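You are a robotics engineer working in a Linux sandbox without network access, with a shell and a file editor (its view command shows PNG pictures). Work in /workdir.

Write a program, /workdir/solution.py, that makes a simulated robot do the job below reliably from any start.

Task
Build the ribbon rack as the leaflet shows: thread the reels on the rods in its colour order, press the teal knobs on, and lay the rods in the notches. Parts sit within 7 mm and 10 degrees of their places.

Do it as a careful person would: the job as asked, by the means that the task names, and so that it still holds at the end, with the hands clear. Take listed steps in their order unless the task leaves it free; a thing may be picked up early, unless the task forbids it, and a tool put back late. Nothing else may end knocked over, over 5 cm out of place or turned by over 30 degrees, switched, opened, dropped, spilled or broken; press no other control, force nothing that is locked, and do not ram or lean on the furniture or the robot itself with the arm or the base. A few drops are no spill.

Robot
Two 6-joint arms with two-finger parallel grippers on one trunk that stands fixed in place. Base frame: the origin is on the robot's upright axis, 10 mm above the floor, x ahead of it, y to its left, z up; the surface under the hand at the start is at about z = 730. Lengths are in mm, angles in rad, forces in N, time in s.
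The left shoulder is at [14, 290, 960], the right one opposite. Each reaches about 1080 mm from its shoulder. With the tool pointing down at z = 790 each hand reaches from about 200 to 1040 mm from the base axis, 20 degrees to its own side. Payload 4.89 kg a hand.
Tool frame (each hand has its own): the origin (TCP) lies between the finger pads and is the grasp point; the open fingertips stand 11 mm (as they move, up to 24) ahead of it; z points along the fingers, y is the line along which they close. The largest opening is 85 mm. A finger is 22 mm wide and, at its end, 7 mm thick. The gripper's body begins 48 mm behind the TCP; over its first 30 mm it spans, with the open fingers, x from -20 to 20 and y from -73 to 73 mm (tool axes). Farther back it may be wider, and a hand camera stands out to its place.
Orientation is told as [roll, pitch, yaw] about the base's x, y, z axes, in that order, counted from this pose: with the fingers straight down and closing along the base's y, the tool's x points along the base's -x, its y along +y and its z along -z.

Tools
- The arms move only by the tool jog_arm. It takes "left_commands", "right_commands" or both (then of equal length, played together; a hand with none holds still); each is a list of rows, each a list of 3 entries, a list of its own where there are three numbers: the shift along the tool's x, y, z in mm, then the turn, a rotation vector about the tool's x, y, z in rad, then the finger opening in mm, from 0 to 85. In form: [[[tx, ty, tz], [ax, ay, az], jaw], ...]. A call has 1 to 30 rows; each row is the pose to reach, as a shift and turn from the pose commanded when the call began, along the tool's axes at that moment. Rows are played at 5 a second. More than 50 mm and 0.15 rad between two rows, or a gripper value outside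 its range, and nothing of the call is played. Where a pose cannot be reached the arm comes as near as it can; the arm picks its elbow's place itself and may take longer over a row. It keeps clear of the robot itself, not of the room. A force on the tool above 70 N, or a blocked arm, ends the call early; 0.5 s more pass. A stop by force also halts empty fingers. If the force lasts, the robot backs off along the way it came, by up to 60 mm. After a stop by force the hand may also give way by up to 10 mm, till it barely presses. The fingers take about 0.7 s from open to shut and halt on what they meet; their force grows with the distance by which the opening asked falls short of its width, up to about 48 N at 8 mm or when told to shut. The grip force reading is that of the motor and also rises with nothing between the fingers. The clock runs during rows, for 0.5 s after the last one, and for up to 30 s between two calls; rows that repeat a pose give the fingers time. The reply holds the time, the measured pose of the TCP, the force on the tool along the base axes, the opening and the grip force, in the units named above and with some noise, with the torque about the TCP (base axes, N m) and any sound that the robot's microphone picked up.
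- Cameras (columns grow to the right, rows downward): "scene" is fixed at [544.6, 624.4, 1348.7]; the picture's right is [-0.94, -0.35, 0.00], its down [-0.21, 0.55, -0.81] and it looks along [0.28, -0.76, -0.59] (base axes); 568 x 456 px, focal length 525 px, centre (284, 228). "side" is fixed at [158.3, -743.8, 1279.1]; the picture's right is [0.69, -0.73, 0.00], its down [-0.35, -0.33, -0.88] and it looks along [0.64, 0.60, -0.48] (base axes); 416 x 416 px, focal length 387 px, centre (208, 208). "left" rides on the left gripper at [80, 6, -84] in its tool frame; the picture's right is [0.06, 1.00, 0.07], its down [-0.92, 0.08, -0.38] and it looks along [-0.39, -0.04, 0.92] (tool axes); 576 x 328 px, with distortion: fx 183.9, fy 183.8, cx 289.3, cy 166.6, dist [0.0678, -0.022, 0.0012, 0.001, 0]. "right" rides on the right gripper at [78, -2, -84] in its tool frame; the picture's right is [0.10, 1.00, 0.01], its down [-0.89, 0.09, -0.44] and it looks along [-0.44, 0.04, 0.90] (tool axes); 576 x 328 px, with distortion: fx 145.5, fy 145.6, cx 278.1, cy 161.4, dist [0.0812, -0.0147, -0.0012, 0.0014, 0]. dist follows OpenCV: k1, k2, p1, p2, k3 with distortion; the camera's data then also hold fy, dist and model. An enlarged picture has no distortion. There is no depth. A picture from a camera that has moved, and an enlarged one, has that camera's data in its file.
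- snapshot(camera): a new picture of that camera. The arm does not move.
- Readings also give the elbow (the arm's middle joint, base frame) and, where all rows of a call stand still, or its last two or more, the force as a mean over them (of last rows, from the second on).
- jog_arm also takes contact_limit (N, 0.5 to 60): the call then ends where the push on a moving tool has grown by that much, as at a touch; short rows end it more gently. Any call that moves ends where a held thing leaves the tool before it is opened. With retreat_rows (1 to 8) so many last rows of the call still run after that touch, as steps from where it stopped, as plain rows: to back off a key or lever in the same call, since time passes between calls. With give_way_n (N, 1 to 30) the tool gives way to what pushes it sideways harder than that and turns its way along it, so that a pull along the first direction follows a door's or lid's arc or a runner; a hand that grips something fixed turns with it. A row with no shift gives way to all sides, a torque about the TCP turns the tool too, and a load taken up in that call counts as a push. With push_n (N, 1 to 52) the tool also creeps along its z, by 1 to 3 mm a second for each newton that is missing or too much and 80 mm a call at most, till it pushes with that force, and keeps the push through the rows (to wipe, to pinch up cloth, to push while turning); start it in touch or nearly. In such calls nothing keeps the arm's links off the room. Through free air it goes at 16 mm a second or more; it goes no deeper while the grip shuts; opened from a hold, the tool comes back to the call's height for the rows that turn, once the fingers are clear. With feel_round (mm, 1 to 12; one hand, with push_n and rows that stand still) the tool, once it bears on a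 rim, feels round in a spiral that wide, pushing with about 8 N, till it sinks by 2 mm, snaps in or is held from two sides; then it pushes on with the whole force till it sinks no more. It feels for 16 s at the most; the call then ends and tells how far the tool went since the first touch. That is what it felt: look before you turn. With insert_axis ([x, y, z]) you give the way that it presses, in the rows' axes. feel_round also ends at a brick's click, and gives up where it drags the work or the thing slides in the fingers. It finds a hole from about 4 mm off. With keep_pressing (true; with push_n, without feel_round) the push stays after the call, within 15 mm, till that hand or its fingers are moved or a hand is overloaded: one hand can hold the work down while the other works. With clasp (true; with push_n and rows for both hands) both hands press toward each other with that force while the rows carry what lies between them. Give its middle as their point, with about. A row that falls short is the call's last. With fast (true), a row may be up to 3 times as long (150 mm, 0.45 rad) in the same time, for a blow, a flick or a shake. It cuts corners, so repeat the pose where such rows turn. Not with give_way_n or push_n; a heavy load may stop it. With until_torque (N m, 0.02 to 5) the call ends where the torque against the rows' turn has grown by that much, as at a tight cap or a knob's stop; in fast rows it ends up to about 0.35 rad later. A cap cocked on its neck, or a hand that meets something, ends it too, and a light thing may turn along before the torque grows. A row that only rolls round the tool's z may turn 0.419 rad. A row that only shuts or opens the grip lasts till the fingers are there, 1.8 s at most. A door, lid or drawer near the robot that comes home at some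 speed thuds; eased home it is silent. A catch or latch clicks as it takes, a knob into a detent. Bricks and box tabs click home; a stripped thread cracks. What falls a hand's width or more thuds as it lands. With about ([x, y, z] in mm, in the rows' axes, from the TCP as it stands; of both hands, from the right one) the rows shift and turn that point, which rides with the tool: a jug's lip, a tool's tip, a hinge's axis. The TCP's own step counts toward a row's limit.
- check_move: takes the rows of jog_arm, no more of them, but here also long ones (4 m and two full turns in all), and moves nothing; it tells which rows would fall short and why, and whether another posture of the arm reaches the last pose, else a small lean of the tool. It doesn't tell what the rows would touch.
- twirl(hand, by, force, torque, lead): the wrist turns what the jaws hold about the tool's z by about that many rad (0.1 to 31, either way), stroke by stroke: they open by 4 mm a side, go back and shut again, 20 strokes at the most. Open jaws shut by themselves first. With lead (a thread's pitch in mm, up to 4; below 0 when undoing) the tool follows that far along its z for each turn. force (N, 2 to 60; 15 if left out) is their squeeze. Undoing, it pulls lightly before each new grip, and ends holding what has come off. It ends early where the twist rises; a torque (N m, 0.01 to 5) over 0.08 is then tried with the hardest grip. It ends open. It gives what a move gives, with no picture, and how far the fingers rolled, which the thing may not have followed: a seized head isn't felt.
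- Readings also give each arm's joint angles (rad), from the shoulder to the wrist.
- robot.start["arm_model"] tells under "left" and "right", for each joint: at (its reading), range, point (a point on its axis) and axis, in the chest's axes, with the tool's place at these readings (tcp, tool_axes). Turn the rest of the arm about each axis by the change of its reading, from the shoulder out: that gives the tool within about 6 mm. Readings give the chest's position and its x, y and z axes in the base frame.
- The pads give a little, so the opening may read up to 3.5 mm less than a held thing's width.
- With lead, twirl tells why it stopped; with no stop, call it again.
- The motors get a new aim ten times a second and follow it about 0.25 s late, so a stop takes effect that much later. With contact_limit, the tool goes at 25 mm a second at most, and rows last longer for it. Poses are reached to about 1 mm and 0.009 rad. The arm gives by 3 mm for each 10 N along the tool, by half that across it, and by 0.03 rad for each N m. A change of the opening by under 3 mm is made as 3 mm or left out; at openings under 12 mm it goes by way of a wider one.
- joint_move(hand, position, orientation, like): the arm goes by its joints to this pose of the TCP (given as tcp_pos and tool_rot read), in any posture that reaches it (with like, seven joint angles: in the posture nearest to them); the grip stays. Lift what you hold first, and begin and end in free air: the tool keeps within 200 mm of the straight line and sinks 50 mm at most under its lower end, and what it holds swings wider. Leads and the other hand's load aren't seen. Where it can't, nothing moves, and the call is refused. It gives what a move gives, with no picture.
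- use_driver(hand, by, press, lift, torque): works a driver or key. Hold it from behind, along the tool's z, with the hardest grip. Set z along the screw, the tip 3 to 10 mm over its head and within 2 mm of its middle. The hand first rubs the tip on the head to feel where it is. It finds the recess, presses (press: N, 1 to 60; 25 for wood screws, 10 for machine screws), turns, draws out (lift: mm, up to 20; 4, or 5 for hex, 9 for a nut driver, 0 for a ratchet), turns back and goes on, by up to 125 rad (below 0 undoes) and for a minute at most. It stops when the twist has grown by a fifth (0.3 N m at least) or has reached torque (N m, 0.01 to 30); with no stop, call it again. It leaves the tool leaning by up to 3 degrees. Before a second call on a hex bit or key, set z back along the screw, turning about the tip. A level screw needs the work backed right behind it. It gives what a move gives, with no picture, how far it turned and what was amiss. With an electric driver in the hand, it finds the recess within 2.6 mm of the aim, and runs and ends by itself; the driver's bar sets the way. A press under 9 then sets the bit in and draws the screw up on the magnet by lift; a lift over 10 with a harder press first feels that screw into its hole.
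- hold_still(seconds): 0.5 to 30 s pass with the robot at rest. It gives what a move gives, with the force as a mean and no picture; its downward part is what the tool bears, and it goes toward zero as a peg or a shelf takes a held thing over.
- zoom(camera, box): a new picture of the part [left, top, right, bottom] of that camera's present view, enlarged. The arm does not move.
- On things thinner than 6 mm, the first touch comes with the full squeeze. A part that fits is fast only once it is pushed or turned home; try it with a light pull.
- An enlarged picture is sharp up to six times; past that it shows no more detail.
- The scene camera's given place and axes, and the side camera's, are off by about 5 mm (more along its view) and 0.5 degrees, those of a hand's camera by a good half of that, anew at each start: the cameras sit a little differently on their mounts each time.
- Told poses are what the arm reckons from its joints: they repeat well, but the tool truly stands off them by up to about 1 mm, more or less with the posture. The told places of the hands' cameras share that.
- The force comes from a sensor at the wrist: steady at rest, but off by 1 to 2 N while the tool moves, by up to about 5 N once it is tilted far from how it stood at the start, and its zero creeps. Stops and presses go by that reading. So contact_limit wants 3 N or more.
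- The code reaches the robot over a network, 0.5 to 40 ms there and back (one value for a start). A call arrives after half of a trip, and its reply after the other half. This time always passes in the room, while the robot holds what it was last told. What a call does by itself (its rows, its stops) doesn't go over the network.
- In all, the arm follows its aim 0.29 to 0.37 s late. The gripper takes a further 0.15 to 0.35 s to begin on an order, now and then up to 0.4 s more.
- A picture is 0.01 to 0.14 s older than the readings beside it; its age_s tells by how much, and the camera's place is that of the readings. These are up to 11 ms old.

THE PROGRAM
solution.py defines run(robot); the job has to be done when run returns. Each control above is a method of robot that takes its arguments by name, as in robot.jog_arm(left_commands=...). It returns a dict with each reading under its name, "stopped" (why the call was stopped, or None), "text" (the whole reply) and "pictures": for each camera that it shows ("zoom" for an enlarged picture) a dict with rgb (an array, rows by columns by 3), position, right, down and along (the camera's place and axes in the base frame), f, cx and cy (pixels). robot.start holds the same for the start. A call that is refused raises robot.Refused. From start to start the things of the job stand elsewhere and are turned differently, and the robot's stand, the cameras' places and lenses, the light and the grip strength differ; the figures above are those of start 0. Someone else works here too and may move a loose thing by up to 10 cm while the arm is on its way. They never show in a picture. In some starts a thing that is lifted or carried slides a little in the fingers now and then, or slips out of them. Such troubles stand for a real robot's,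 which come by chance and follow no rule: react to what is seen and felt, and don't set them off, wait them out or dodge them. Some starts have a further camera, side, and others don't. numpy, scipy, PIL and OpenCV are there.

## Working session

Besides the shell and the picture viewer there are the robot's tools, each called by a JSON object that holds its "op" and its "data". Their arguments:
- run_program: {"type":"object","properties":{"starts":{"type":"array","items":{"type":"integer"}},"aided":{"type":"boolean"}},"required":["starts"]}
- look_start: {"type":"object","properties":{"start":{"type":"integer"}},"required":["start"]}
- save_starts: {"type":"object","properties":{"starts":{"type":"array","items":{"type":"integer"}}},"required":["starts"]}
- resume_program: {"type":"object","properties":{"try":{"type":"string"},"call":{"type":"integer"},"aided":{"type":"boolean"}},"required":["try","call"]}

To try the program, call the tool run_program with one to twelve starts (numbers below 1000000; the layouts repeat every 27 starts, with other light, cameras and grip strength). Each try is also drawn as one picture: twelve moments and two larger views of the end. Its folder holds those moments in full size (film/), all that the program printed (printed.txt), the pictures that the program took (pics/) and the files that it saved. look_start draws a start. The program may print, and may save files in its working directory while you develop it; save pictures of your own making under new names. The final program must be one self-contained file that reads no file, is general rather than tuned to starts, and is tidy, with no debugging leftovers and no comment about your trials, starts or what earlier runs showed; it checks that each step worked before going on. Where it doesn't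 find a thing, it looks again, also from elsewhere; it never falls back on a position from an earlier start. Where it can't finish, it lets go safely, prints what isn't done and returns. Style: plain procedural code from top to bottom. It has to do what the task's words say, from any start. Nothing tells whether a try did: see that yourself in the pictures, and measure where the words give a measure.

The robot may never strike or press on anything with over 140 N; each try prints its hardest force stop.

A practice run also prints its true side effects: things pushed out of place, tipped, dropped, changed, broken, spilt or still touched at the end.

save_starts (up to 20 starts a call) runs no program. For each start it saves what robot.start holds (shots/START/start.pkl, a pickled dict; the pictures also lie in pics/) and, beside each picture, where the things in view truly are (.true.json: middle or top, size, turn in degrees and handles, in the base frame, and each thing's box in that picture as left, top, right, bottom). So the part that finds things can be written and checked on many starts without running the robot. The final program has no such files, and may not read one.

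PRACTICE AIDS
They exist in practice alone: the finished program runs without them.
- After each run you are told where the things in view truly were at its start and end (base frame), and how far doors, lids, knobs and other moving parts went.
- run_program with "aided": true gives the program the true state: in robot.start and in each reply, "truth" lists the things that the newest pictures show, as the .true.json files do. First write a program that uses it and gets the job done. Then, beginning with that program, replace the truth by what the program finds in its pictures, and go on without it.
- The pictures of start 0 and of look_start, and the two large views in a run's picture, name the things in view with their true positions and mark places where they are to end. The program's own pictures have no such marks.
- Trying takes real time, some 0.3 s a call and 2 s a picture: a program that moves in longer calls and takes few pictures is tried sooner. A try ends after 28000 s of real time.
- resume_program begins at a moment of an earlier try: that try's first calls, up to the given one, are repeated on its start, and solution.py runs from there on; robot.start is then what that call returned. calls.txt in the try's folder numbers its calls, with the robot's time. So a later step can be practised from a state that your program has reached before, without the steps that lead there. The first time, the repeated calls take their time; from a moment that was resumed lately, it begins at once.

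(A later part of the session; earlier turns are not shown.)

{"op": "run_program", "data": {"starts": [51,55], "aided": true}}

```text
start 51: the program ran to its end; ended at 1114 s after 878 calls; force stops 0; side effects: none; picture: runs/031_start51/film.png
truly, at the start (base frame, mm): ribbon rack base middle [653.0, -89.0, 757.0], turned -81.0 degrees; rack side middle [747.0, 181.0, 806.0], turned 85.0 degrees; reel rod middle [775.0, 132.0, 827.0], turned 142.0 degrees; pink twine reel middle [678.0, 129.0, 764.0], turned 42.0 degrees; yellow twine reel middle [483.0, -490.0, 760.0], turned 76.0 degrees; green twine reel middle [684.0, 245.0, 764.0], turned 98.0 degrees; blue twine reel middle [485.0, -251.0, 764.0], turned 42.0 degrees; purple twine reel middle [589.0, 45.0, 757.0], turned -58.0 degrees; red twine reel middle [628.0, -272.0, 764.0], turned -94.0 degrees; rack side middle [724.0, -407.0, 806.0], turned 77.0 degrees; reel rod middle [580.0, -354.0, 827.0], turned -162.0 degrees; blue ribbon reel middle [749.0, -218.0, 757.0], turned -142.0 degrees; red ribbon reel middle [683.0, 317.0, 762.0], turned 126.0 degrees; yellow ribbon reel middle [776.0, -391.0, 763.0], turned 87.0 degrees; purple ribbon reel middle [457.0, 187.0, 761.0], turned 151.0 degrees; pink ribbon reel middle [596.0, 185.0, 764.0], turned 90.0 degrees
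truly, at the end (base frame, mm): ribbon rack base middle [655.0, -91.0, 757.0], turned -81.0 degrees; rack side middle [645.0, -29.0, 801.0], turned 9.0 degrees; reel rod middle [614.0, -76.0, 783.0], turned -120.0 degrees; pink twine reel middle [589.0, -62.0, 784.0], turned 62.0 degrees; yellow twine reel middle [604.0, -70.0, 784.0], turned -119.0 degrees; green twine reel middle [621.0, -80.0, 784.0], turned -119.0 degrees; blue twine reel middle [632.0, -97.0, 784.0], turned 60.0 degrees; purple twine reel middle [602.0, -217.0, 757.0], turned 143.0 degrees; red twine reel middle [599.0, -723.0, 767.0], turned 172.0 degrees; rack side middle [665.0, -153.0, 801.0], turned 9.0 degrees; reel rod middle [688.0, -78.0, 836.0], turned 9.0 degrees; blue ribbon reel middle [683.0, -42.0, 835.0], turned 9.0 degrees; red ribbon reel middle [685.0, -59.0, 835.0], turned 9.0 degrees; yellow ribbon reel middle [688.0, -76.0, 835.0], turned -171.0 degrees; purple ribbon reel middle [691.0, -96.0, 835.0], turned -171.0 degrees; pink ribbon reel middle [694.0, -113.0, 835.0], turned 9.0 degrees
Trouble: the twine rod is not where it was expected
Trouble: the twine rod is nowhere to be seen
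Trouble: the twine rod is nowhere to be seen
Trouble: the twine rod is nowhere to be seen
Trouble: the twine rod is nowhere to be seen
Trouble: the twine rod is nowhere to be seen
Not done: lay the twine rod into its notches

start 55: the program ran to its end; ended at 795 s after 500 calls; force stops 0; side effects: none; picture: runs/031_start55/film.png
truly, at the start (base frame, mm): ribbon rack base middle [807.0, -3.0, 747.0], turned 177.0 degrees; rack side middle [813.0, 262.0, 796.0], turned 97.0 degrees; reel rod middle [820.0, 117.0, 809.0], turned 38.0 degrees; pink twine reel middle [871.0, 305.0, 747.0], turned -28.0 degrees; yellow twine reel middle [670.0, 296.0, 755.0], turned 135.0 degrees; green twine reel middle [881.0, -367.0, 755.0], turned 14.0 degrees; blue twine reel middle [707.0, -437.0, 752.0], turned 111.0 degrees; purple twine reel middle [538.0, 115.0, 747.0], turned -52.0 degrees; red twine reel middle [759.0, -155.0, 747.0], turned 78.0 degrees; rack side middle [848.0, -272.0, 796.0], turned 103.0 degrees; reel rod middle [734.0, -233.0, 816.0], turned 76.0 degrees; blue ribbon reel middle [669.0, 154.0, 755.0], turned 83.0 degrees; red ribbon reel middle [780.0, -369.0, 755.0], turned 135.0 degrees; yellow ribbon reel middle [597.0, 244.0, 755.0], turned 30.0 degrees; purple ribbon reel middle [638.0, -343.0, 755.0], turned 148.0 degrees; pink ribbon reel middle [629.0, -237.0, 755.0], turned 87.0 degrees
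truly, at the end (base frame, mm): ribbon rack base middle [808.0, -3.0, 747.0], turned 177.0 degrees; rack side middle [747.0, 0.0, 791.0], turned -93.0 degrees; reel rod middle [818.0, 30.0, 793.0], turned 87.0 degrees; pink twine reel middle [854.0, 28.0, 792.0], turned -93.0 degrees; yellow twine reel middle [837.0, 29.0, 792.0], turned 87.0 degrees; green twine reel middle [817.0, 30.0, 792.0], turned 87.0 degrees; blue twine reel middle [800.0, 31.0, 792.0], turned -93.0 degrees; purple twine reel middle [783.0, 31.0, 792.0], turned -93.0 degrees; red twine reel middle [766.0, 32.0, 792.0], turned -93.0 degrees; rack side middle [869.0, -6.0, 791.0], turned -93.0 degrees; reel rod middle [815.0, -37.0, 826.0], turned 87.0 degrees; blue ribbon reel middle [850.0, -39.0, 825.0], turned 87.0 degrees; red ribbon reel middle [833.0, -38.0, 825.0], turned -93.0 degrees; yellow ribbon reel middle [813.0, -37.0, 825.0], turned 87.0 degrees; purple ribbon reel middle [796.0, -36.0, 825.0], turned 88.0 degrees; pink ribbon reel middle [779.0, -35.0, 825.0], turned 87.0 degrees
Trouble: the pink twine reel slipped out of the fingers
The ribbon rack is built.
```

```bash
cd /workdir && tail -60 runs/031_start51/log.txt | cut -c1-220; grep -n "twine rod" runs/031_start51/printed.txt | head
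```

```text
 689.9   press 25 True [1.22 0.94 1.67] [-0.6, -0.4, 25.6]
 691.2 STEP lay_rod ('ribbon',) 0 call 445
 691.2 take ribbon rod right 1.72 [606.35 112.24 755.82] 0.0 -65.0
 696.1   place ribbon rod 0.95 [-1.1  -1.44 -0.03]
 696.1   core 0.34 [ 0.29 -0.07 -0.02]
 700.1   place ribbon rod 0.91 [ 0.36  0.41 -0.07]
 700.1   core 0.53 [ 0.26 -0.2  -0.08]
 703.3   width 47.2 47.65 17.8 [0.01 0.48 0.24]
 713.6   slipped? 0.71 0.84
 713.6   load ribbon rod 0.84 [-3.89 -0.07  5.07] [-0.05  0.41 -0.11]
 713.6   core 0.69 [ 0.05 -0.24  0.82]
 713.6   place base 0.71 [-2.7  -1.29  0.01]
 719.8   stop stopped in row 11 (right hand): the force on the tool changed by as much as was asked; the
 719.8   in [ 0.76  0.91 22.67] [0. 0. 0.] [0.5, 1.8, 1.4]
 720.9   load ribbon rod 0.8 [0.18 0.13 0.37] [0.14 0.39 0.29]
 720.9   core 0.62 [ 0.04 -0.37  0.73]
 724.8   stop stopped in row 11 (right hand): the force on the tool changed by as much as was asked; the
 724.8   in [ 1.74  0.21 23.87] [2.4 0.  0. ] [0.4, 1.6, 0.8]
 725.9   slipped? 0.71 0.86
 725.9   load ribbon rod 0.86 [1.83 0.84 2.85] [-0.24  0.89 -0.49]
 725.9   core 0.7 [0.14 0.38 0.95]
 732.9   in [1.64 1.6  1.14] [1.2  2.08 0.  ] [1.1, 1.6, 2.3]
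 736.0   place base 0.65 [0.16 0.36 0.01]
 736.0   place ribbon rod 0.69 [ 0.86  0.53 -0.03]
 736.0   core 0.49 [-0.03  0.61  0.02]
 736.0 STEP lay_rod ('twine',) 0 call 469
 736.0 take twine rod right 4.02 [489.75 -55.41 746.56] 0.0 -65.0
 741.1   place twine rod 0.89 [-0.56  0.26  0.  ]
 741.1   core 0.43 [-0.58  0.02  0.  ]
 744.9   place twine rod 0.89 [0.27 0.18 0.01]
 744.9   core 0.67 [-0.58 -0.    0.07]
 748.7   width 37.6 38.12 18.8 [-0.52  0.05 -0.15]
 758.8   ! heard: pop, thud, thud, thud, thud
 758.8   slipped? 0.33 0.44
 758.8   load twine rod 0.44 [-29.36  -0.64  11.06] [ 0.07 -0.95  0.13]
 758.8   core 0.17 [-0.03  0.97 -0.04]
 758.8   place base 0.72 [ 0.92 -0.1   0.01]
 767.7   in [ 0.91 -0.08 -0.52] [0. 0. 0.] [0.1, 3.1, 0.7]
 771.0   aside? 0.56 0.76
 771.0   place base 0.76 [-0.26  2.39  0.01]
 771.0   aside? 0.21 0.25
 771.0   place twine rod 0.21 [0.74 0.9  0.  ]
 771.0 TROUBLE the twine rod is not where it was expected
 771.0 STEP lay_rod ('twine',) 1 call 485
 793.1 stock [('base', None), ('twine rod', None)]
 860.3 stock [('twine rod', None)]
 860.3 TROUBLE the twine rod is nowhere to be seen
 860.3 STEP lay_rod ('twine',) 2 call 578
 923.5 stock [('twine rod', None)]
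 923.5 TROUBLE the twine rod is nowhere to be seen
 923.5 STEP lay_rod ('twine',) 3 call 653
 987.2 stock [('twine rod', None)]
 987.2 TROUBLE the twine rod is nowhere to be seen
 987.2 STEP lay_rod ('twine',) 4 call 728
1050.9 stock [('twine rod', None)]
1050.9 TROUBLE the twine rod is nowhere to be seen
1050.9 STEP lay_rod ('twine',) 5 call 803
1114.3 stock [('twine rod', None)]
1114.3 TROUBLE the twine rod is nowhere to be seen
1114.3 STEP withdraw () 0 call 878
1:Trouble: the twine rod is not where it was expected
2:Trouble: the twine rod is nowhere to be seen
3:Trouble: the twine rod is nowhere to be seen
4:Trouble: the twine rod is nowhere to be seen
5:Trouble: the twine rod is nowhere to be seen
6:Trouble: the twine rod is nowhere to be seen
7:Not done: lay the twine rod into its notches
```

View /workdir/runs/031_start51/film.png

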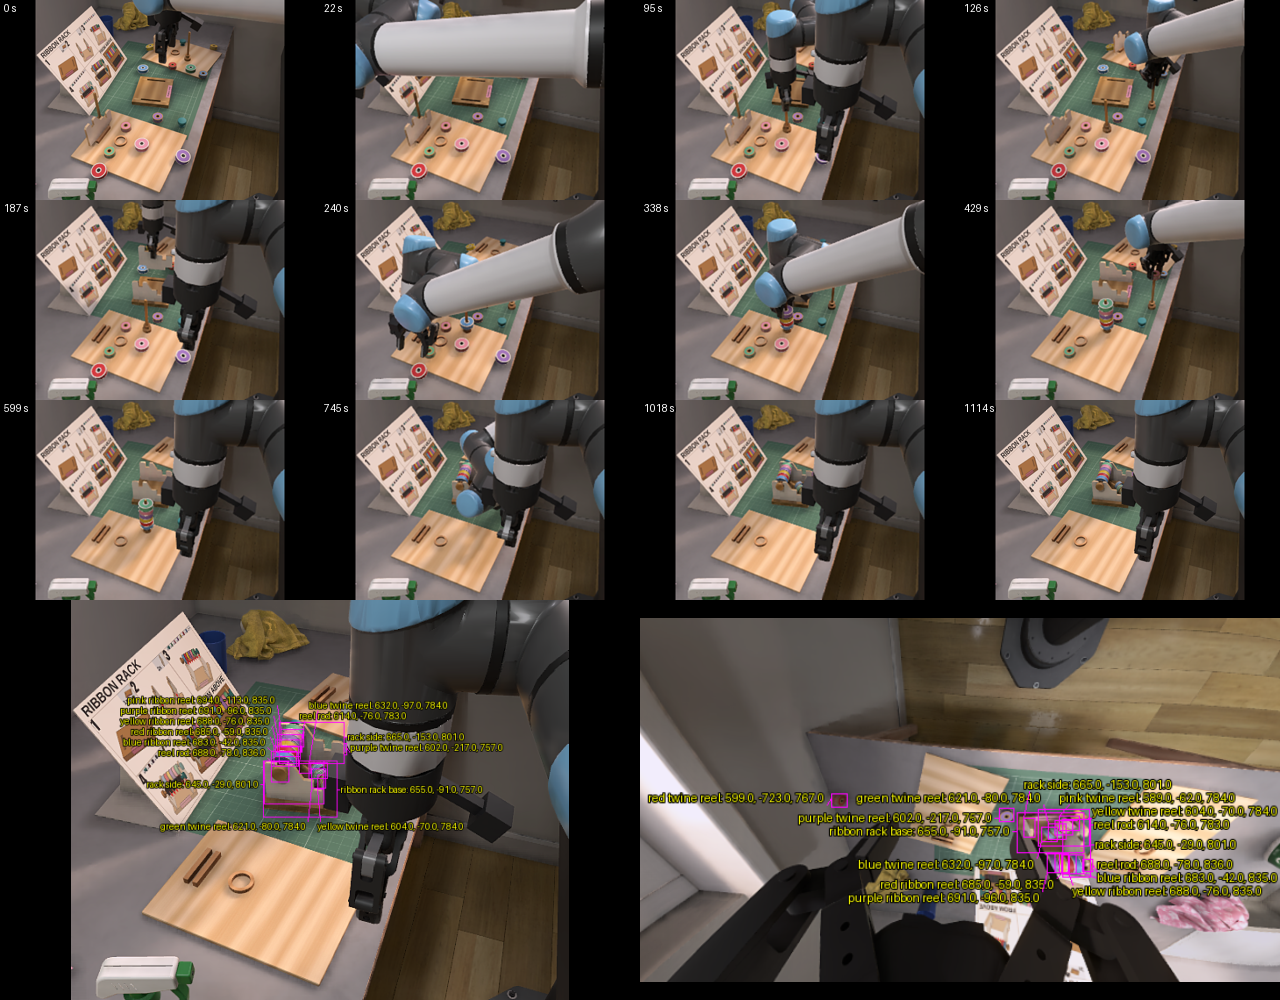

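```bash
cd /workdir && cat src/a_head.py src/f_move.py src/i_hand.py
```

```text
"""Build the ribbon rack: sides into the base, reels onto the rods, knobs on, rods into the notches."""
import itertools

import cv2
import numpy as np
from scipy import ndimage
from scipy.optimize import least_squares, linear_sum_assignment
from scipy.spatial import cKDTree
from scipy.spatial.transform import Rotation

HANDS = ("left", "right")
OTHER = {"left": "right", "right": "left"}
OUTWARD = {"left": 1, "right": -1}
X, Y, Z = np.eye(3)
FINGERS_DOWN = np.diag([-1.0, 1.0, -1.0])


def rectangle(x0, x1, y0, y1, z):
    return [(x0, y0, z), (x1, y0, z), (x1, y1, z), (x0, y1, z)]


def reel_shape(radius):
    return {"drums": [(radius, -8.8, 8.8)], "pitch": 3, "finish": "any",
            "circles": [(r, z) for r in (5.9, 9.45, radius - 3.05, radius) for z in (-8.8, 8.8)],
            "spots": [((radius / 2 + 3.2) * np.cos(k), (radius / 2 + 3.2) * np.sin(k), 8.8) for k in range(25)]}


# The kit's proportions in mm. Its actual size is measured as one factor, job["scale"].
SIDE_OUTLINE = [(-70, 0), (-70, 50.3), (-64, 56.3), (-47, 56.3), (-44, 53.3), (-44, 32.8), (-28, 32.8), (-28, 53.3),
                (-25, 56.3), (-8, 56.3), (13, 91.3), (25, 91.3), (28, 88.3), (28, 67.8), (44, 67.8), (44, 88.3),
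                (47, 91.3), (64, 91.3), (70, 85.3), (70, 0), (40, 0), (40, -14), (-40, -14), (-40, 0)]
SHAPES = {
    "ribbon": reel_shape(25),
    "twine": reel_shape(20),
    "rod": {"drums": [(16, 0, 12), (7.1, 12, 25.3), (12, 25.3, 28.3), (4.9, 28.3, 147.5)], "pitch": 2.5,
            "circles": [(15.7, 0.5), (15.7, 12), (12, 25.3), (12, 28.3), (3.2, 150)],
            "finish": "wood", "spots": [(0, 0, z) for z in range(5, 145, 10)]},
    "knob": {"drums": [(12, 0, 3), (7.5, 3, 16), (16, 16.3, 27.7)], "pitch": 2,
             "circles": [(5.2, 0), (12, 0), (12, 3), (15.7, 16.3), (15.7, 27.7)],
             "finish": "teal", "spots": rectangle(-7, 7, -7, 7, 22)},
    "side": {"plates": [(SIDE_OUTLINE, 4)], "pitch": 4,
             "loops": [[(x, y, z) for y, z in SIDE_OUTLINE] for x in (-4, 4)] + [[(-4, y, z), (4, y, z)] for y, z in SIDE_OUTLINE],
             "body": "wood", "finish": "any", "spots": [(0, 0, 45)]},
    "base": {"blocks": [((-85, -75, -18), (85, 75, 0))], "pitch": 4,
             "loops": [rectangle(-85, 85, -75, 75, 0), rectangle(-40, 40, -75, -57.6, 0),
                       rectangle(60.6, 69.4, -40.5, 40.5, 0), rectangle(-69.4, -60.6, -40.5, 40.5, 0)],
             "body": "wood", "finish": "pink", "spots": [(x, y, 0) for x in range(-35, 36, 10) for y in (-71, -61)]},
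    "board": {"blocks": [((-121, -204, -8), (121, 123, 0)), ((-40, 66, 0), (40, 94, 10.5))], "drums": [(23, 0, 7.5)],
              "circles": [(17.5, 7.5), (23, 7.5)], "loops": [rectangle(-121, 121, -204, 123, 0)], "pitch": 5,
              "finish": "wood", "spots": rectangle(-100, 100, -180, 100, 0) + rectangle(-50, 50, -100, 30, 0)},
    "leaflet": {"blocks": [((-200, -10, -150), (200, 292, 0))], "pitch": 4,
                "loops": [rectangle(-200, 200, 0, 289, 0), rectangle(71.3, 183, 10.8, 108.8, 0),
                          rectangle(90.5, 163.7, 67.6, 99, 0), rectangle(90.5, 163.7, 23.5, 49, 0)],
                "finish": "print", "spots": rectangle(80, 175, 55, 62, 0)},
}
COLLAR, REEL, KNOB_SEAT, ROD_TIP = 28.2, 18.0, 138.5, 150.0
# Where a side can be taken by its edges: y, z, width, the heading of the fingers and their leans in degrees.
SIDE_EDGE_GRIPS = [(-22, 21.15, 70.3, 90, (0, 20, -20)), (-56, 28.15, 56.3, 90, (0, 20, -20)),
                   (-57, 47, 26, 0, (45, -45, 33, -33, 15, -15, 0)), (57, 82, 26, 0, (45, -45, 33, -33, 15, -15, 0))]
SLOTS = [(-65, 0, 0), (65, 0, 0)]
NOTCHES = {"ribbon": (-83.3, 36, 75.1), "twine": (-83.3, -36, 40.1)}
LEAFLET_ROWS = {"ribbon": (71.6, 95), "twine": (27.5, 45)}
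WALL_DISTANCE, ROBOT_HALF_WIDTH = 680, 560
WHOLE_TABLE = np.array([(370, 1150), (-680, 680)])
CARD = {"ribbon": (225, 225, 220), "twine": (215, 179, 134)}
COLOURS = {"red": (224, 81, 92), "pink": (230, 163, 187), "yellow": (230, 207, 84),
           "green": (127, 200, 162), "blue": (114, 167, 216), "purple": (170, 139, 210)}
Trouble = RuntimeError
job = {}


# ---------------------------------------------------------------- moving and looking

def play(paths, **options):
    """Take the hands through lists of poses. Gives the reason if that was cut short."""
    count = max(len(path) for path in paths.values())
    for first in range(0, count, 30):
        rows = {}
        for hand, path in paths.items():
            steps = [inverse(tool(hand)) @ path[min(k, len(path) - 1)] for k in range(first, min(first + 30, count))]
            rows[hand + "_commands"] = [[step[:3, 3].tolist(), turn_vector(step[:3, :3]).tolist(), float(job["opening"][hand])]
                                        for step in steps]
        job["reading"] = job["robot"].jog_arm(**rows, **options)
        job["snapped"] |= "snap" in job["reading"]["text"]
        heard(job["reading"])  # dbg
        if job["reading"]["stopped"]:
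            note("  stop", job["reading"]["stopped"][:90])  # dbg
            return job["reading"]["stopped"]
    return None


def straight(start, end, step=45.0):
    shift, twist = end[:3, 3] - start[:3, 3], turn_vector(end[:3, :3] @ start[:3, :3].T)
    count = int(max(length(shift) / step, length(twist) / 0.14)) + 1
    return [frame(start[:3, 3] + k * shift, turn(k * twist) @ start[:3, :3]) for k in np.arange(1, count + 1) / count]


def sweep(hand, start, end):
    """A straight way on which the wrist stays within its range, passing near upright if the tool's lean changes much."""
    rolls = roll_of(hand, start), roll_of(hand, end)
    count = len(straight(start, end))
    while True:
        path = [pose_with_roll(hand, (1 - k) * start[:3, 3] + k * end[:3, 3], unit((1 - k) * start[:3, 2] + k * end[:3, 2]),
                               (1 - k) * rolls[0] + k * rolls[1]) for k in np.arange(count + 1) / count]
        if count > 120 or all(len(straight(a, b)) == 1 for a, b in zip(path, path[1:])):
            return [pose for a, b in zip(path, path[1:]) for pose in straight(a, b)]
        count += 2


def set_opening(hand, opening):
    job["opening"][hand] = opening
    play({hand: [tool(hand)]})
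    return job["reading"][hand + "_width"]


def enlarge(hand, low, high):
    """An enlarged picture between two directions, given as tangents from the camera's axis."""
    lens = job["lens"][hand]
    size = np.array(lens["rgb"].shape[1::-1])
    corners = np.array([low, high], float)
    spread = np.minimum((corners ** 2).sum(1, keepdims=True), 2.5)
    corners = corners * (1 + lens["dist"][0] * spread + lens["dist"][1] * spread ** 2) * lens["f"] + [lens["cx"], lens["cy"]]
    first = np.clip(corners[0], 0, size - 40)
    box = np.concatenate([first, np.clip(corners[1], first + 40, size)])
    return job["robot"].zoom(camera=hand, box=box.round().astype(int).tolist())["pictures"]["zoom"]


def without_fingers(view):
    camera = inverse(camera_of(view)) @ tool(view["hand"])
    valid = view["valid"].astype(np.uint8)
    for *centre, radius in finger_balls(job["reading"][view["hand"] + "_width"]):
        local = carry(camera, centre)
        if local[2] > 25:
            u, v = local[:2] / local[2] * view["f"] + view["centre"]
            cv2.circle(valid, (int(u), int(v)), int(1.15 * radius / local[2] * view["f"]), 0, -1)
    return dict(view, valid=valid > 0)


def look(hand, point, radius):
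    local = carry(inverse(tool(hand) @ job["mount"][hand]), point)
    depth = max(local[2], 30)
    half = radius / depth * np.sqrt(1 + (local[:2] / depth) ** 2)
    return make_view(hand, enlarge(hand, local[:2] / depth - half, local[:2] / depth + half))


def look_wide(hand):
    return without_fingers(stitch(hand, [enlarge(hand, (left, top), (right, bottom))
                                         for left, right in ((-1.05, 0.02), (-0.02, 1.05))
                                         for top, bottom in ((-0.9, -0.28), (-0.32, 0.3))]))


# ---------------------------------------------------------------- handling

def load():
    """The held thing, where it is now."""
    return dict(job["held"]["thing"], pose=tool(job["held"]["hand"]) @ job["held"]["pose"])


def is_gripping(grip):
    reading, hand = job["reading"], grip["hand"]
    return reading[hand + "_width"] > grip["width"] - 4.8 and reading[hand + "_grasp_force"] > 2


def move(hand, path, **options):
    """Move one hand and see that it keeps its load. Tells whether a touch that was allowed ended the move."""
    stop, held = play({hand: path}, **options), job["held"]
    if stop and "left the tool" in stop:
        play({hand: 4 * [tool(hand)]})
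    if held and not is_gripping(held):
        held["thing"]["pose"] = load()["pose"]
        job.update(held={}, doubted=held["thing"])
        raise Trouble(f"the {held['thing']['name']} slipped out of the fingers")
    if stop and not options:
        raise Trouble(stop)
    return bool(stop)


def park(hand):
    if length((tool(hand) - rest_pose(hand))[:3, 3]) > 10:
        move(hand, way_to(hand, rest_pose(hand)))


def travel(hand, goal):
    park(OTHER[hand])
    move(hand, way_to(hand, goal) + [goal])


def adjust(hand, goal, within=0.7):
    """Go gently to a pose nearby, and make up for what the arm falls short."""
    for _ in range(4):
        if move(hand, straight(tool(hand), goal, 20) + [goal], contact_limit=8):
            raise Trouble("the hand met something on its way")
        if length((tool(hand) - goal)[:2, 3]) < within:
            break


def lower(hand, goal, step=5.0):
    """Go slowly to a pose. Tells whether something was touched on the way."""
    return move(hand, straight(tool(hand), goal, step), contact_limit=5)


def push_down(hand, force):
    move(hand, 4 * [tool(hand)], push_n=force, insert_axis=(-tool(hand)[2, :3]).tolist())


def look_at(hand, thing, in_front=()):
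    middle, balls = middle_of(thing), finger_balls(job["reading"][hand + "_width"]) - [0, 0, 0, 1.2]
    fingers = {"shape": {"balls": balls}, "pose": tool(hand), "size": np.ones(3)}
    return among_others(look(hand, middle, length(outline_of(thing) - middle).max() + 12), thing, [fingers, *in_front])


def check_place(hand, thing):
    """See that a thing is about where it is thought to be, and note its place exactly.

    A poor view will do for a thing that has just been seen there from three sides.
    """
    job["doubted"] = thing
    view = look_at(hand, thing, [load()] if job["held"] else [])
    freedoms = dict(shift=4, rise=0.2, tilt=0.05 * (thing["kind"] in CARD), spin=0.05)
    found = fit(thing, [view], **freedoms)
    if found["match"] < 0.6:
        guesses = [dict(thing, pose=shifted(thing["pose"], 1.4 * np.sqrt(k) * heading(2.4 * k))) for k in range(2, 20)]
        aside = best_fit(guesses, [view], **freedoms)
        note("  aside?", found["match"], aside["match"])  # dbg
        found = aside if aside["match"] > max(found["match"] + 0.15, 0.55) else found
    note("  place", thing["name"], found["match"], (found["pose"] - thing["pose"])[:3, 3])  # dbg
    keep("place", view, thing, found)  # dbg
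    if found["match"] > 0.45:
        relocate(thing, fit_core(found, view, [0], shift=1, rise=0.2, spin=0)["pose"])
    elif job["unmoved"] is not thing or found["match"] < 0.25:
        raise Trouble(f"the {thing['name']} is not where it was expected")


def squared(pose):
    """A pose in the tool's frame, as the pads make it if they lie flat on a side's faces."""
    across = pose[:3, 0]
    if abs(across[1]) < 0.9:
        return pose
    return frame(pose[:3, 3] * [1, 0, 1], swing(across, np.sign(across[1]) * Y) @ pose[:3, :3])


def trim_camera(hand):
    """What is held lies midway between the pads. If it is seen aside, correct the camera, but not what it sees far off."""
    held, far = job["held"], frame(330 * Z)
    trim = far @ frame(axes=turn(-0.6 * (held["pose"] @ held["tool"])[1, 3] / 330 * X)) @ inverse(far)
    job["camera_fix"][hand] = inverse(job["mount"][hand]) @ trim @ job["mount"][hand] @ job["camera_fix"][hand]
    held["pose"] = trim @ held["pose"]


def check_load(hand):
    """See how the held thing sits in the fingers. It may have been pushed a little, or have slid by its weight."""
    held, thing = job["held"], load()
    if thing["kind"] == "side":
        thing["shape"] = dict(thing["shape"], play=0.3)
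    view = look_at(hand, thing)
    found = fit(thing, [view], shift=1, rise=1, tilt=0.1 if thing["kind"] in CARD else 0.02, spin=0.02)
    if found["match"] < 0.72:
        slips = [(x, 0, z) for x in range(-6, 7, 3) for z in range(-4, 9, 3)]
        slips += [-fall * pose[2, :3] * [1, 0, 1] for pose in (tool(hand), held["start"] @ held["tool"]) for fall in range(10, 41, 3)]
        guesses = [dict(thing, pose=tool(hand) @ frame(slip) @ held["pose"]) for slip in slips]
        slipped = best_fit(guesses, [view], shift=3, rise=3, tilt=0.05)
        note("  slipped?", found["match"], slipped["match"])  # dbg
        found = slipped if slipped["match"] > found["match"] + 0.1 else found
    note("  load", thing["name"], found["match"], (inverse(tool(hand)) @ found["pose"] - held["pose"])[:3, 3], np.degrees(turn_vector((inverse(tool(hand)) @ found["pose"] @ inverse(held["pose"]))[:3, :3])))  # dbg
    keep("load", view, thing, found)  # dbg
    if found["match"] > 0.4:
        held["pose"] = inverse(tool(hand)) @ fit_core(found, view, [0, -1.3, -2.6], shift=1.5, rise=1.5, spin=0)["pose"]
    if found["match"] > 0.65 and not thing.get("reels"):
        trim_camera(hand)
    held["pose"] = squared(held["pose"])


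def tool_for(goal, height=0.0):
    """The tool's pose, turned no more than is needed, that holds its load so high over the goal."""
    now = load()
    if now["kind"] != "side":
        goal = frame(goal[:3, 3], swing(now["pose"][:3, 2], goal[:3, 2]) @ now["pose"][:3, :3])
    return shifted(goal, height * Z) @ inverse(job["held"]["pose"])


def best_end(goals, skip):
    """Of all the poses that the goals allow the held thing, the one that is easiest to reach, or None."""
    held = job["held"]
    ends = [pose for goal in goals for pose in spun(held["thing"], goal)]
    index = easiest(held["hand"], ends @ inverse(held["pose"]), held["release"], skip)[1] if ends else None
    return None if index is None else ends[index]


def carry_over(goals, skip, height):
    """Bring the held thing so high over the best of the goals, and give that one.

    Where the camera looks down on a reel or knob, it stops short so as not to hide the goal.
    """
    hand, end = job["held"]["hand"], best_end(goals, skip)
    if end is None:
        raise Trouble(f"there is no room to put the {load()['name']} in its place")
    pose = end @ inverse(job["held"]["pose"])
    if skip and pose[2, 0] > 0:
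        pose = shifted(pose, pose[:3, 2] * [-90, -90, 0])
    travel(hand, upward(hand, pose, height)[-1])
    check_load(hand)
    return end


def insert(hand, start, end, depth, step):
    """Take the held thing down from one pose to another. Where it doesn't get so deep, lift it and try a step aside."""
    for aside in [0 * Z, *step * heading(np.arange(6) * np.pi / 3)]:
        adjust(hand, tool_for(shifted(start, aside)), step / 3)
        lower(hand, tool_for(shifted(end, aside)), 2.0)
        note("  in", (load()["pose"] - end)[:3, 3], aside, job["reading"][hand + "_wrist_force"])  # dbg
        if (start - load()["pose"])[2, 3] > depth * job["scale"]:
            return
        move(hand, straight(tool(hand), tool_for(shifted(start, aside)), 10))
        check_load(hand)
    raise Trouble(f"the {load()['name']} did not go into its place")


def let_go(hand):
    held = job["held"]
    held["thing"]["pose"] = load()["pose"]
    job.update(held={}, doubted=held["thing"])
    set_opening(hand, held["release"])
    move(hand, straight(tool(hand), backed_off(tool(hand), 25), 10) + upward(hand, backed_off(tool(hand), 25), 70))


def grasp(grip):
    hand, thing = grip["hand"], grip["thing"]
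    note("take", thing["name"], hand, grip["cost"], thing["pose"][:3, 3], lean_of(thing), np.degrees(np.arctan2(grip["tool"][0, 2], -grip["tool"][2, 2])))  # dbg
    thing["pose"], job["opening"][hand], job["doubted"] = grip["start"], grip["opening"], thing
    job["tried"].append(thing["pose"] @ grip["tool"])
    travel(hand, upward(hand, backed_off(thing["pose"] @ grip["tool"], 25), 75)[-1])
    for height in (25, 0):
        check_place(hand, thing)
        goal = thing["pose"] @ grip["tool"]
        touched = lower(hand, backed_off(goal, height))
        if (touched or not height) and length((tool(hand) - goal)[:3, 3]) > 3:
            raise Trouble(f"the fingers did not get down to the {thing['name']}")
    width = set_opening(hand, grip["width"] - 6 if grip["width"] > 18 else 0)
    note("  width", width, grip["width"], job["reading"][hand + "_grasp_force"], (tool(hand) - thing["pose"] @ grip["tool"])[:3, 3])  # dbg
    if width > grip["width"] + 3 or not is_gripping(grip):
        set_opening(hand, grip["opening"])
        raise Trouble(f"the fingers missed the {thing['name']}")
    thing["pose"], job["held"] = None, dict(grip, pose=squared(inverse(grip["tool"])))
    heights = [*np.arange(0.75, 9, 0.75), 10, 13, 17, 22] if thing.get("reels") else [7, 14, 22]
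    move(hand, [shifted(tool(hand), height * Z) for height in heights])


def take_up(thing, goals, skip=()):
    """Get the thing into a hand that can bring it to one of the goals, and give that hand."""
    if job["held"] and (job["held"]["thing"] is not thing or best_end(goals, skip) is None):
        set_down()
    for _ in range(5):
        if job["held"]:
            return job["held"]["hand"]
        grip = plan_move(locate(thing), goals, skip)
        grasp(grip or plan_room(thing, goals, skip))
        if not grip:
            set_down(job["held"]["goals"])
    raise Trouble(f"the {thing['name']} can't be gripped")


def set_down(goals=()):
    """Put the held thing on one of these places, or else on any free one, upright if the grip allows it."""
    hand, thing = job["held"]["hand"], job["held"]["thing"]
    for fallen in (False, True):
        if best_end(goals, ()) is None:
            goals = resting_goals(thing, fallen, 6, 6)
    end = carry_over(goals, (), 50)
    if not lower(hand, tool_for(end, 5)):
        lower(hand, tool_for(end, -10), 1.0)
    note("  down", (load()["pose"] - end)[:3, 3], job["reading"][hand + "_wrist_force"])  # dbg
    let_go(hand)
    thing["pose"] = frame([*thing["pose"][:2, 3], end[2, 3]], end[:3, :3])
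    check_place(hand, thing)


# ---------------------------------------------------------------- looking over the table

def tour(with_depth):
    """Wide views of the whole table from both hands, each time from other places, and points on what stands there."""
    views, rows = [], []
    job["tours"] += 1
    aside = 25 * np.sin(2.1 * (job["tours"] - 1))
    for x, left, right, pitch, yaw in ((540, 410, -160, 0, 0), (540, 160, -410, 0, 0), (790, 160, -410, -0.25, 0),
                                       (790, 410, -160, -0.25, 0), (690, 300, -300, 0, -1.9), (690, 300, -300, -0.45, 0),
                                       (690, 300, -300, 0, 1.9), (600, 170, -170, -1.0, 0)):
        move_both({hand: frame((x - aside, y, 1075), tool_axes(0.3 * OUTWARD[hand] * (abs(y) > 400), pitch, yaw))
                   for hand, y in zip(HANDS, (left, right))})
        views += [look_wide(hand) for hand in HANDS]
        if with_depth and left != -right:
            rows += [(hand, []) for hand in HANDS]
            for step in np.array([0, 20, 30]) * -np.sign(left + right):
                if step:
                    move_both({hand: shifted(tool(hand), step * (tool(hand) @ job["mount"][hand])[:3, 0]) for hand in HANDS})
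                for hand, row in rows[-2:]:
                    row.append(enlarge(hand, (-1.2, -0.75), (1.2, 0.6)))
    move_both({hand: rest_pose(hand) for hand in HANDS})
    keep_tour(views, rows)  # dbg
    return views, rows


def move_both(goals):
    stop = play({hand: sweep(hand, tool(hand), goal) + [goal] for hand, goal in goals.items()})
    if stop:
        raise Trouble(stop)


def survey():
    """Find the kit and whatever else is on the table, and read the leaflet."""
    job.update(things=[], camera_fix={hand: np.eye(4) for hand in HANDS}, scale=0.96, table=732.0)
    move_both({hand: shifted(tool(hand), (1080 - tool(hand)[2, 3]) * Z) for hand in HANDS})
    views, rows = tour(with_depth=True)
    measure_kit(views)
    job["things"] = list_kit()
    take_stock(views)
    for name in ("base", "first board", "second board", "leaflet"):
        if part(name)["pose"] is None:
            raise Trouble(f"the {name} is not in sight")
    find_bench()
    map_clutter(np.vstack([depth_points(hand, row) for hand, row in rows]))
    read_leaflet(views)


def search_table():
    if job["held"]:
        set_down()
    for hand in HANDS:
        park(hand)
        job["opening"][hand] = 85
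    take_stock(tour(with_depth=False)[0])


def locate(thing):
    """The thing, searched for first if its place is unknown."""
    if thing["pose"] is None:
        search_table()
    if thing["pose"] is None:
        raise Trouble(f"the {thing['name']} is nowhere to be seen")
    return thing


def vantage(hand, point, roll):
    """A pose from which the hand looks down on a point, as steeply as the arm's reach and the room allow, or None."""
    outward = unit((point - rest_pose(hand)[:3, 3] + 300 * X) * [1, 1, 0])
    for slope, height in itertools.product(np.arange(0, 1, 0.15), (235, 320)):
        pose = pose_with_roll(hand, point + height * (Z - slope * outward), unit(slope * outward - Z), roll)
        if spare_reach(hand, pose) > 5 and room_for(hand, pose, 85) > 25:
            return pose
    return None


def look_around(thing):
    """Look from three sides at where a thing was last known to be, and take stock there."""
    point = np.append(middle_of(thing)[:2], job["table"])
    hand, views = HANDS[int(point[1] < 0)], []
    for roll in (-2.0, 0.0, 2.0):
        pose = vantage(hand, point, roll)
        if pose is not None:
            travel(hand, pose)
            if not job["held"] and job["opening"][hand] < 85:
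                set_opening(hand, 85)
            views.append(without(look_wide(hand), [load()] if job["held"] else []))
    keep_around(views, thing)  # dbg
    take_stock(views, np.add.outer(point[:2], (-170, 170)), thing)
    job["unmoved"] = thing if thing["pose"] is not None and length((middle_of(thing) - point)[:2]) < 3 else None
```

```bash
cd /workdir && cat src/j_steps.py src/z_main.py dbg.py lg.sh
```

```text
# ---------------------------------------------------------------- the steps of the job

def off_by(thing, pose):
    """How far a thing is from a pose, in mm; a turn about a round thing's axis doesn't count."""
    if thing["pose"] is None:
        return np.inf
    points = rectangle(0, 0, -40, 40, 0) if thing["kind"] == "side" else [0 * Z, 2 * own_points(thing, middle_of(thing)) + 5 * Z]
    return length(points_of(thing, points) - points_of(dict(thing, pose=pose), points)).max()


def nearest_loose(kind, pose):
    loose = [thing for thing in job["things"] if thing["kind"] == kind and "seat" not in thing]
    return min(loose, key=lambda thing: 0 if thing is job["held"].get("thing") else off_by(thing, pose))


def on_rod(rod, height):
    return rod["pose"] @ frame(rod["size"] * height * Z)


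def confirm(hand, thing, pose, slack):
    """After letting go, see that the thing has come to rest in this pose."""
    thing["pose"] = pose
    check_place(hand, thing)
    if off_by(thing, pose) > slack:
        raise Trouble(f"the {thing['name']} is not in its place")


def join(rod, thing):
    """From now on the reel or knob is a part of the rod."""
    job["things"] = [other for other in job["things"] if other is not thing]
    rod.update({"knob": thing} if thing["kind"] == "knob" else {"reels": rod["reels"] + [thing]})
    rod["shape"], job["doubted"] = rod_shape(rod["reels"], rod["knob"]), rod


def stand_rod(kind, slack=4.0):
    """See to it that the rod stands on its head, with room round it, where both hands reach it."""
    rod = part(f"{kind} rod")
    if rod is not job["held"].get("thing"):
        merit = standing_places(rod, locate(rod)["pose"][None, :3, 3])[1][0]
        if lean_of(rod) < 3 and (rod["reels"] or merit > free_places(rod)[0][1] - slack):
            rod["pose"] = frame(rod["pose"][:3, 3])
            return rod
    goals = resting_goals(rod, False)
    take_up(rod, goals)
    set_down(goals)
    if lean_of(rod) > 3:
        raise Trouble(f"the {kind} rod does not stand yet")
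    return rod


def ready_rod(kind):
    """Bring a rod to its working place at once, unless a side has to go first."""
    rod = part(f"{kind} rod")
    if job["held"] or (rod["pose"] is not None and plan_move(rod, resting_goals(rod, False))):
        stand_rod(kind, slack=2.0)


def seat_side(slot):
    base = locate(part("base"))
    seat = frame(base["size"] * slot)
    side = nearest_loose("side", base["pose"] @ seat)
    if off_by(side, base["pose"] @ seat) > 3:
        hand = take_up(side, [base["pose"] @ seat])
        carry_over([base["pose"] @ seat], (), 75)
        check_place(hand, base)
        insert(hand, base["pose"] @ shifted(seat, 22 * Z), base["pose"] @ shifted(seat, -1.5 * Z), depth=11.5, step=1.3)
        let_go(hand)
        check_place(hand, base)
        confirm(hand, side, base["pose"] @ seat, 3)
    side["seat"] = seat


def find_hidden():
    """Look for the parts that the sides hid where they stood."""
    if len(placed_things()) < len(job["things"]):
        search_table()


def is_on(rod, thing, height):
    return rod["pose"] is not None and off_by(thing, on_rod(rod, height)) < 4


def slip_on(thing, rod, start, end, rest):
    """Take a reel or knob over the rod's tip from one height on the rod to another, and let it slide to its rest."""
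    hand = take_up(thing, [on_rod(rod, end)], [rod["name"]])
    carry_over([on_rod(rod, end)], [rod["name"]], start + 55 - end)
    check_place(hand, rod)
    insert(hand, on_rod(rod, start), on_rod(rod, end), depth=11.5, step=1.4)
    let_go(hand)
    confirm(hand, thing, on_rod(rod, rest), 12)
    if off_by(thing, on_rod(rod, rest)) > 2.5:
        rod["pose"] = shifted(rod["pose"], (thing["pose"] - rod["pose"])[:3, 3] * [1, 1, 0])


def thread_reel(kind):
    rod = part(f"{kind} rod")
    reel, height = part(rod["order"][len(rod["reels"])]), COLLAR + REEL * (len(rod["reels"]) + 0.5)
    if not is_on(rod, reel, height):
        slip_on(reel, stand_rod(kind), ROD_TIP + 15, max(95, height + 2), height)
    join(rod, reel)


def press_knob(kind):
    rod = stand_rod(kind)
    knob = nearest_loose("knob", on_rod(rod, KNOB_SEAT))
    if not is_on(rod, knob, KNOB_SEAT + 1):
        job["snapped"] = False
        slip_on(knob, rod, ROD_TIP + 6, KNOB_SEAT + 2, KNOB_SEAT + 1)
    top = on_rod(rod, KNOB_SEAT + 28)
    top[:2, 3] = knob["pose"][:2, 3]
    poses = spun(knob, top) @ frame(fingertip(0) * Z, FINGERS_DOWN)
    (cost, index), hand = min(((easiest(hand, poses, 0, [rod["name"], knob["name"]]), hand) for hand in HANDS),
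                              key=lambda choice: choice[0][0] + length((tool(choice[1]) - top)[:3, 3]) / 100)
    if index is None:
        raise Trouble("no hand can press on the knob")
    job["opening"][hand] = 0
    travel(hand, shifted(poses[index], 40 * Z))
    check_place(hand, knob)
    adjust(hand, shifted(poses[index], 8 * Z))
    lower(hand, shifted(poses[index], -4 * Z), 1.5)
    for force in (15, 25, 37, 52):
        push_down(hand, force)
        note("  press", force, job["snapped"], (tool(hand) - poses[index])[:3, 3], job["reading"][hand + "_wrist_force"])  # dbg
        if job["snapped"]:
            break
    proud = (tool(hand) - poses[index])[2, 3]
    move(hand, upward(hand, tool(hand), 70))
    if not job["snapped"] and abs(proud) > 1.5:
        raise Trouble("the knob did not snap on")
    join(rod, knob)


def lay_rod(kind):
    base, rod = locate(part("base")), part(f"{kind} rod")
    seat = frame(base["size"] * NOTCHES[kind], turn(np.pi / 2 * Y))
    if off_by(rod, base["pose"] @ seat) > 4.5:
        hand = take_up(rod, [base["pose"] @ seat])
        carry_over([base["pose"] @ seat], (), 75)
        check_place(hand, base)
        insert(hand, base["pose"] @ shifted(seat, 38 * Z), base["pose"] @ shifted(seat, -Z), depth=31, step=2.4)
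        let_go(hand)
        check_place(hand, base)
        confirm(hand, rod, base["pose"] @ seat, 4.5)
    rod["seat"] = seat


def recover(anew):
    """After a trouble: lift the hands clear, see how things stand where it happened, and perhaps give up the grip."""
    for hand in HANDS:
        move(hand, climb(hand, tool(hand), 195))
    if job["doubted"] and job["doubted"]["pose"] is not None:
        look_around(job["doubted"])
    if anew and job["held"]:
        set_down()


def attempt(step, *arguments):
    """Try a step until it has worked, six times at the most. Tells whether it has."""
    job.update(doubted=None, unmoved=None, tried=[])
    for count in range(6):
        try:
            note("STEP", step.__name__, arguments, count, "call", job.get("calls"))  # dbg
            keep_state(step, arguments, count)  # dbg
            if count:
                recover(anew=count == 3)
            step(*arguments)
            return True
        except (Trouble, job["robot"].Refused) as trouble:
            note("TROUBLE", trouble)  # dbg
            print(f"Trouble: {trouble}")
    return False


def withdraw():
    """Put down whatever is held, and take both hands away from the work."""
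    if job["held"]:
        set_down()
    for hand in HANDS:
        park(hand)


def run(robot):
    job.update(robot=robot, reading=robot.start, lens=robot.start["pictures"], opening={hand: 85 for hand in HANDS},
               held={}, snapped=False, tours=0, bench=np.eye(4), clutter=cKDTree(np.empty((0, 3))))
    job["mount"] = {hand: inverse(tool(hand)) @ told_camera(job["lens"][hand]) for hand in HANDS}
    steps = [("find the parts and read the leaflet", survey)]
    steps += [(f"stand the {kind} rod up", ready_rod, kind) for kind in CARD]
    steps += [(f"put side {k + 1} into its slot", seat_side, slot) for k, slot in enumerate(SLOTS)]
    steps += [("find the remaining parts", find_hidden)]
    steps += [(f"thread {kind} reel {k + 1}", thread_reel, kind) for kind in CARD for k in range(len(COLOURS))]
    steps += [(f"press a knob onto the {kind} rod", press_knob, kind) for kind in CARD]
    steps += [(f"lay the {kind} rod into its notches", lay_rod, kind) for kind in CARD]
    steps = begin_debug(steps)  # dbg
    while steps and attempt(*steps[0][1:]):
        steps.pop(0)
    attempt(withdraw)
    print("Not done: " + "; ".join(step[0] for step in steps) if steps else "The ribbon rack is built.")


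import pickle, os, time as _time
np.set_printoptions(precision=2, suppress=True, linewidth=200)
RESUME = None
_count = itertools.count()
def note(*a):
    a = [round(float(x), 2) if isinstance(x, (float, np.floating)) else x for x in a]
    with open("log.txt", "a") as f: print("%6.1f" % job.get("reading", {}).get("time", 0), *a, file=f)
def dump(name, what):
    pickle.dump(what, open(name + ".pkl", "wb"))
def _slim(v):
    return dict({k: x for k, x in v.items() if k not in ("tree", "pixels", "angles")}, rgb=cv2.imencode(".png", np.clip(v["rgb"], 0, 255).astype(np.uint8))[1], valid=cv2.imencode(".png", v["valid"].astype(np.uint8))[1])
def _state():
    return {k: v for k, v in job.items() if k not in ("robot", "steps")}
def keep(tag, view, thing, found):
    with open("looks.pkl", "ab") as f: pickle.dump(dict(tag=tag, time=job["reading"]["time"], view=_slim(view), thing=thing, found=found, tool=tool(view["hand"])), f)
def keep_tour(views, rows):
    dump("tour%d" % job["tours"], dict(views=[_slim(v) for v in views], trios=rows, job=_state()))
def keep_around(views, thing):
    dump("around%d" % job["reading"]["time"], dict(views=[_slim(v) for v in views], name=thing["name"], job=_state()))
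def keep_state(step, arguments, count):
    with open("states.pkl", "ab") as f: pickle.dump(dict(_state(), left=len(job["steps"]), lens=None), f)
def heard(r):
    for line in r["text"].split("\n"):
        if "heard" in line or "out of reach" in line: note("  !", line[:170])
class _Counting:
    def __init__(s, robot): s.r = robot; s.Refused = robot.Refused
    def __getattr__(s, n):
        def f(**k):
            job["calls"] = job.get("calls", 0) + 1
            return getattr(s.r, n)(**k)
        return f
def begin_debug(steps):
    job["robot"] = _Counting(job["robot"]); job["steps"] = steps
    return steps
#!/bin/bash
# lg.sh run from to
awk -v a=$2 -v b=$3 '$1>=a && $1<=b' /workdir/runs/$1/log.txt | sed 's/stopped in row [0-9]* ([a-z]* hand): //; s/the force on the tool changed.*/touch/; s/  */ /g' | cut -c1-${4:-140}
```

```bash
cd /workdir && ls runs/031_start51 | head -30; sed -n 1,5p runs/031_start51/calls.txt | cut -c1-200; awk '$1>=425 && $1<=486' runs/031_start51/calls.txt | cut -c1-260; ./lg.sh 031_start51 640 692 170
```

```text
around793.pkl
calls.txt
film
film.png
log.txt
looks.pkl
pics
printed.txt
solution.py
states.pkl
tour1.pkl
tour2.pkl
tour3.pkl
tour4.pkl
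tour5.pkl
tour6.pkl
1 1.1 s jog_arm
2 3.7 s jog_arm
3 3.8 s zoom
4 3.8 s zoom
5 3.8 s zoom
425 661.6 s jog_arm
426 663.0 s jog_arm
427 664.3 s jog_arm
428 668.5 s jog_arm
429 668.6 s zoom
430 668.7 s zoom
431 671.8 s jog_arm
432 672.8 s jog_arm
433 673.9 s jog_arm
434 674.9 s jog_arm
435 677.4 s jog_arm
436 678.7 s jog_arm
437 680.5 s jog_arm
438 680.6 s zoom
439 682.9 s jog_arm
440 682.9 s zoom
441 685.1 s jog_arm
442 687.0 s jog_arm
443 688.5 s jog_arm
444 689.9 s jog_arm
445 691.2 s jog_arm
446 696.1 s jog_arm
447 696.1 s zoom
448 700.1 s jog_arm
449 700.1 s zoom
450 701.8 s jog_arm
451 703.3 s jog_arm
452 706.9 s jog_arm
453 713.6 s jog_arm
454 713.6 s zoom
455 714.8 s zoom
456 717.1 s jog_arm
457 719.8 s jog_arm
458 720.9 s jog_arm
459 720.9 s zoom
460 722.0 s jog_arm
461 724.8 s jog_arm
462 725.9 s jog_arm
463 725.9 s zoom
464 728.2 s jog_arm
465 732.9 s jog_arm
466 734.1 s jog_arm
467 736.0 s jog_arm
468 736.0 s zoom
469 736.1 s zoom
470 741.1 s jog_arm
471 741.1 s zoom
472 744.9 s jog_arm
473 744.9 s zoom
474 746.8 s jog_arm
475 748.7 s jog_arm
476 752.3 s jog_arm
477 758.8 s jog_arm
478 758.9 s zoom
479 760.1 s zoom
480 763.0 s jog_arm
481 767.7 s jog_arm
482 769.1 s jog_arm
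483 771.0 s jog_arm
484 771.0 s zoom
485 771.5 s zoom
486 772.9 s jog_arm
 641.1 place first knob 0.86 [ 0.4 -0.16 0.02]
 645.6 stop touch
 647.0 press 15 False [ 0.62 -0.38 0.81] [0.1, 0.5, 14.4]
 648.5 ! heard: snap
 648.5 press 25 True [ 1.42 -0.28 -0.39] [-0.2, 0.2, 22.8]
 649.8 STEP press_knob ('twine',) 0 call 419
 649.8 take second knob right 0.13 [ 636.08 -474.23 756.09] 0.2 0.0
 655.9 place second knob 0.83 [ 0.28 0.76 -0.02]
 659.8 place second knob 0.86 [ 0.37 -0.24 -0.06]
 663.0 width 30.1 30.49 18.5 [ 0.09 -0.66 0.13]
 668.5 load second knob 0.82 [-0.12 -0.63 0.58] [ 0.63 -0.52 0.01]
 668.5 place twine rod 0.95 [ 0.06 -0.37 -0. ]
 668.5 core 0.56 [-0.06 0.52 0.01]
 677.4 stop touch
 677.4 in [1.11 0.71 1.7 ] [0. 0. 0.] [0.0, 0.2, 1.7]
 680.5 place second knob 0.72 [0.53 0.07 0.01]
 682.9 place second knob 0.73 [0.39 0.47 0.03]
 687.0 stop touch
 688.5 press 15 False [1.12 0.34 3.07] [-0.2, 0.2, 14.2]
 689.9 ! heard: snap
 689.9 press 25 True [1.22 0.94 1.67] [-0.6, -0.4, 25.6]
 691.2 STEP lay_rod ('ribbon',) 0 call 445
 691.2 take ribbon rod right 1.72 [606.35 112.24 755.82] 0.0 -65.0
```

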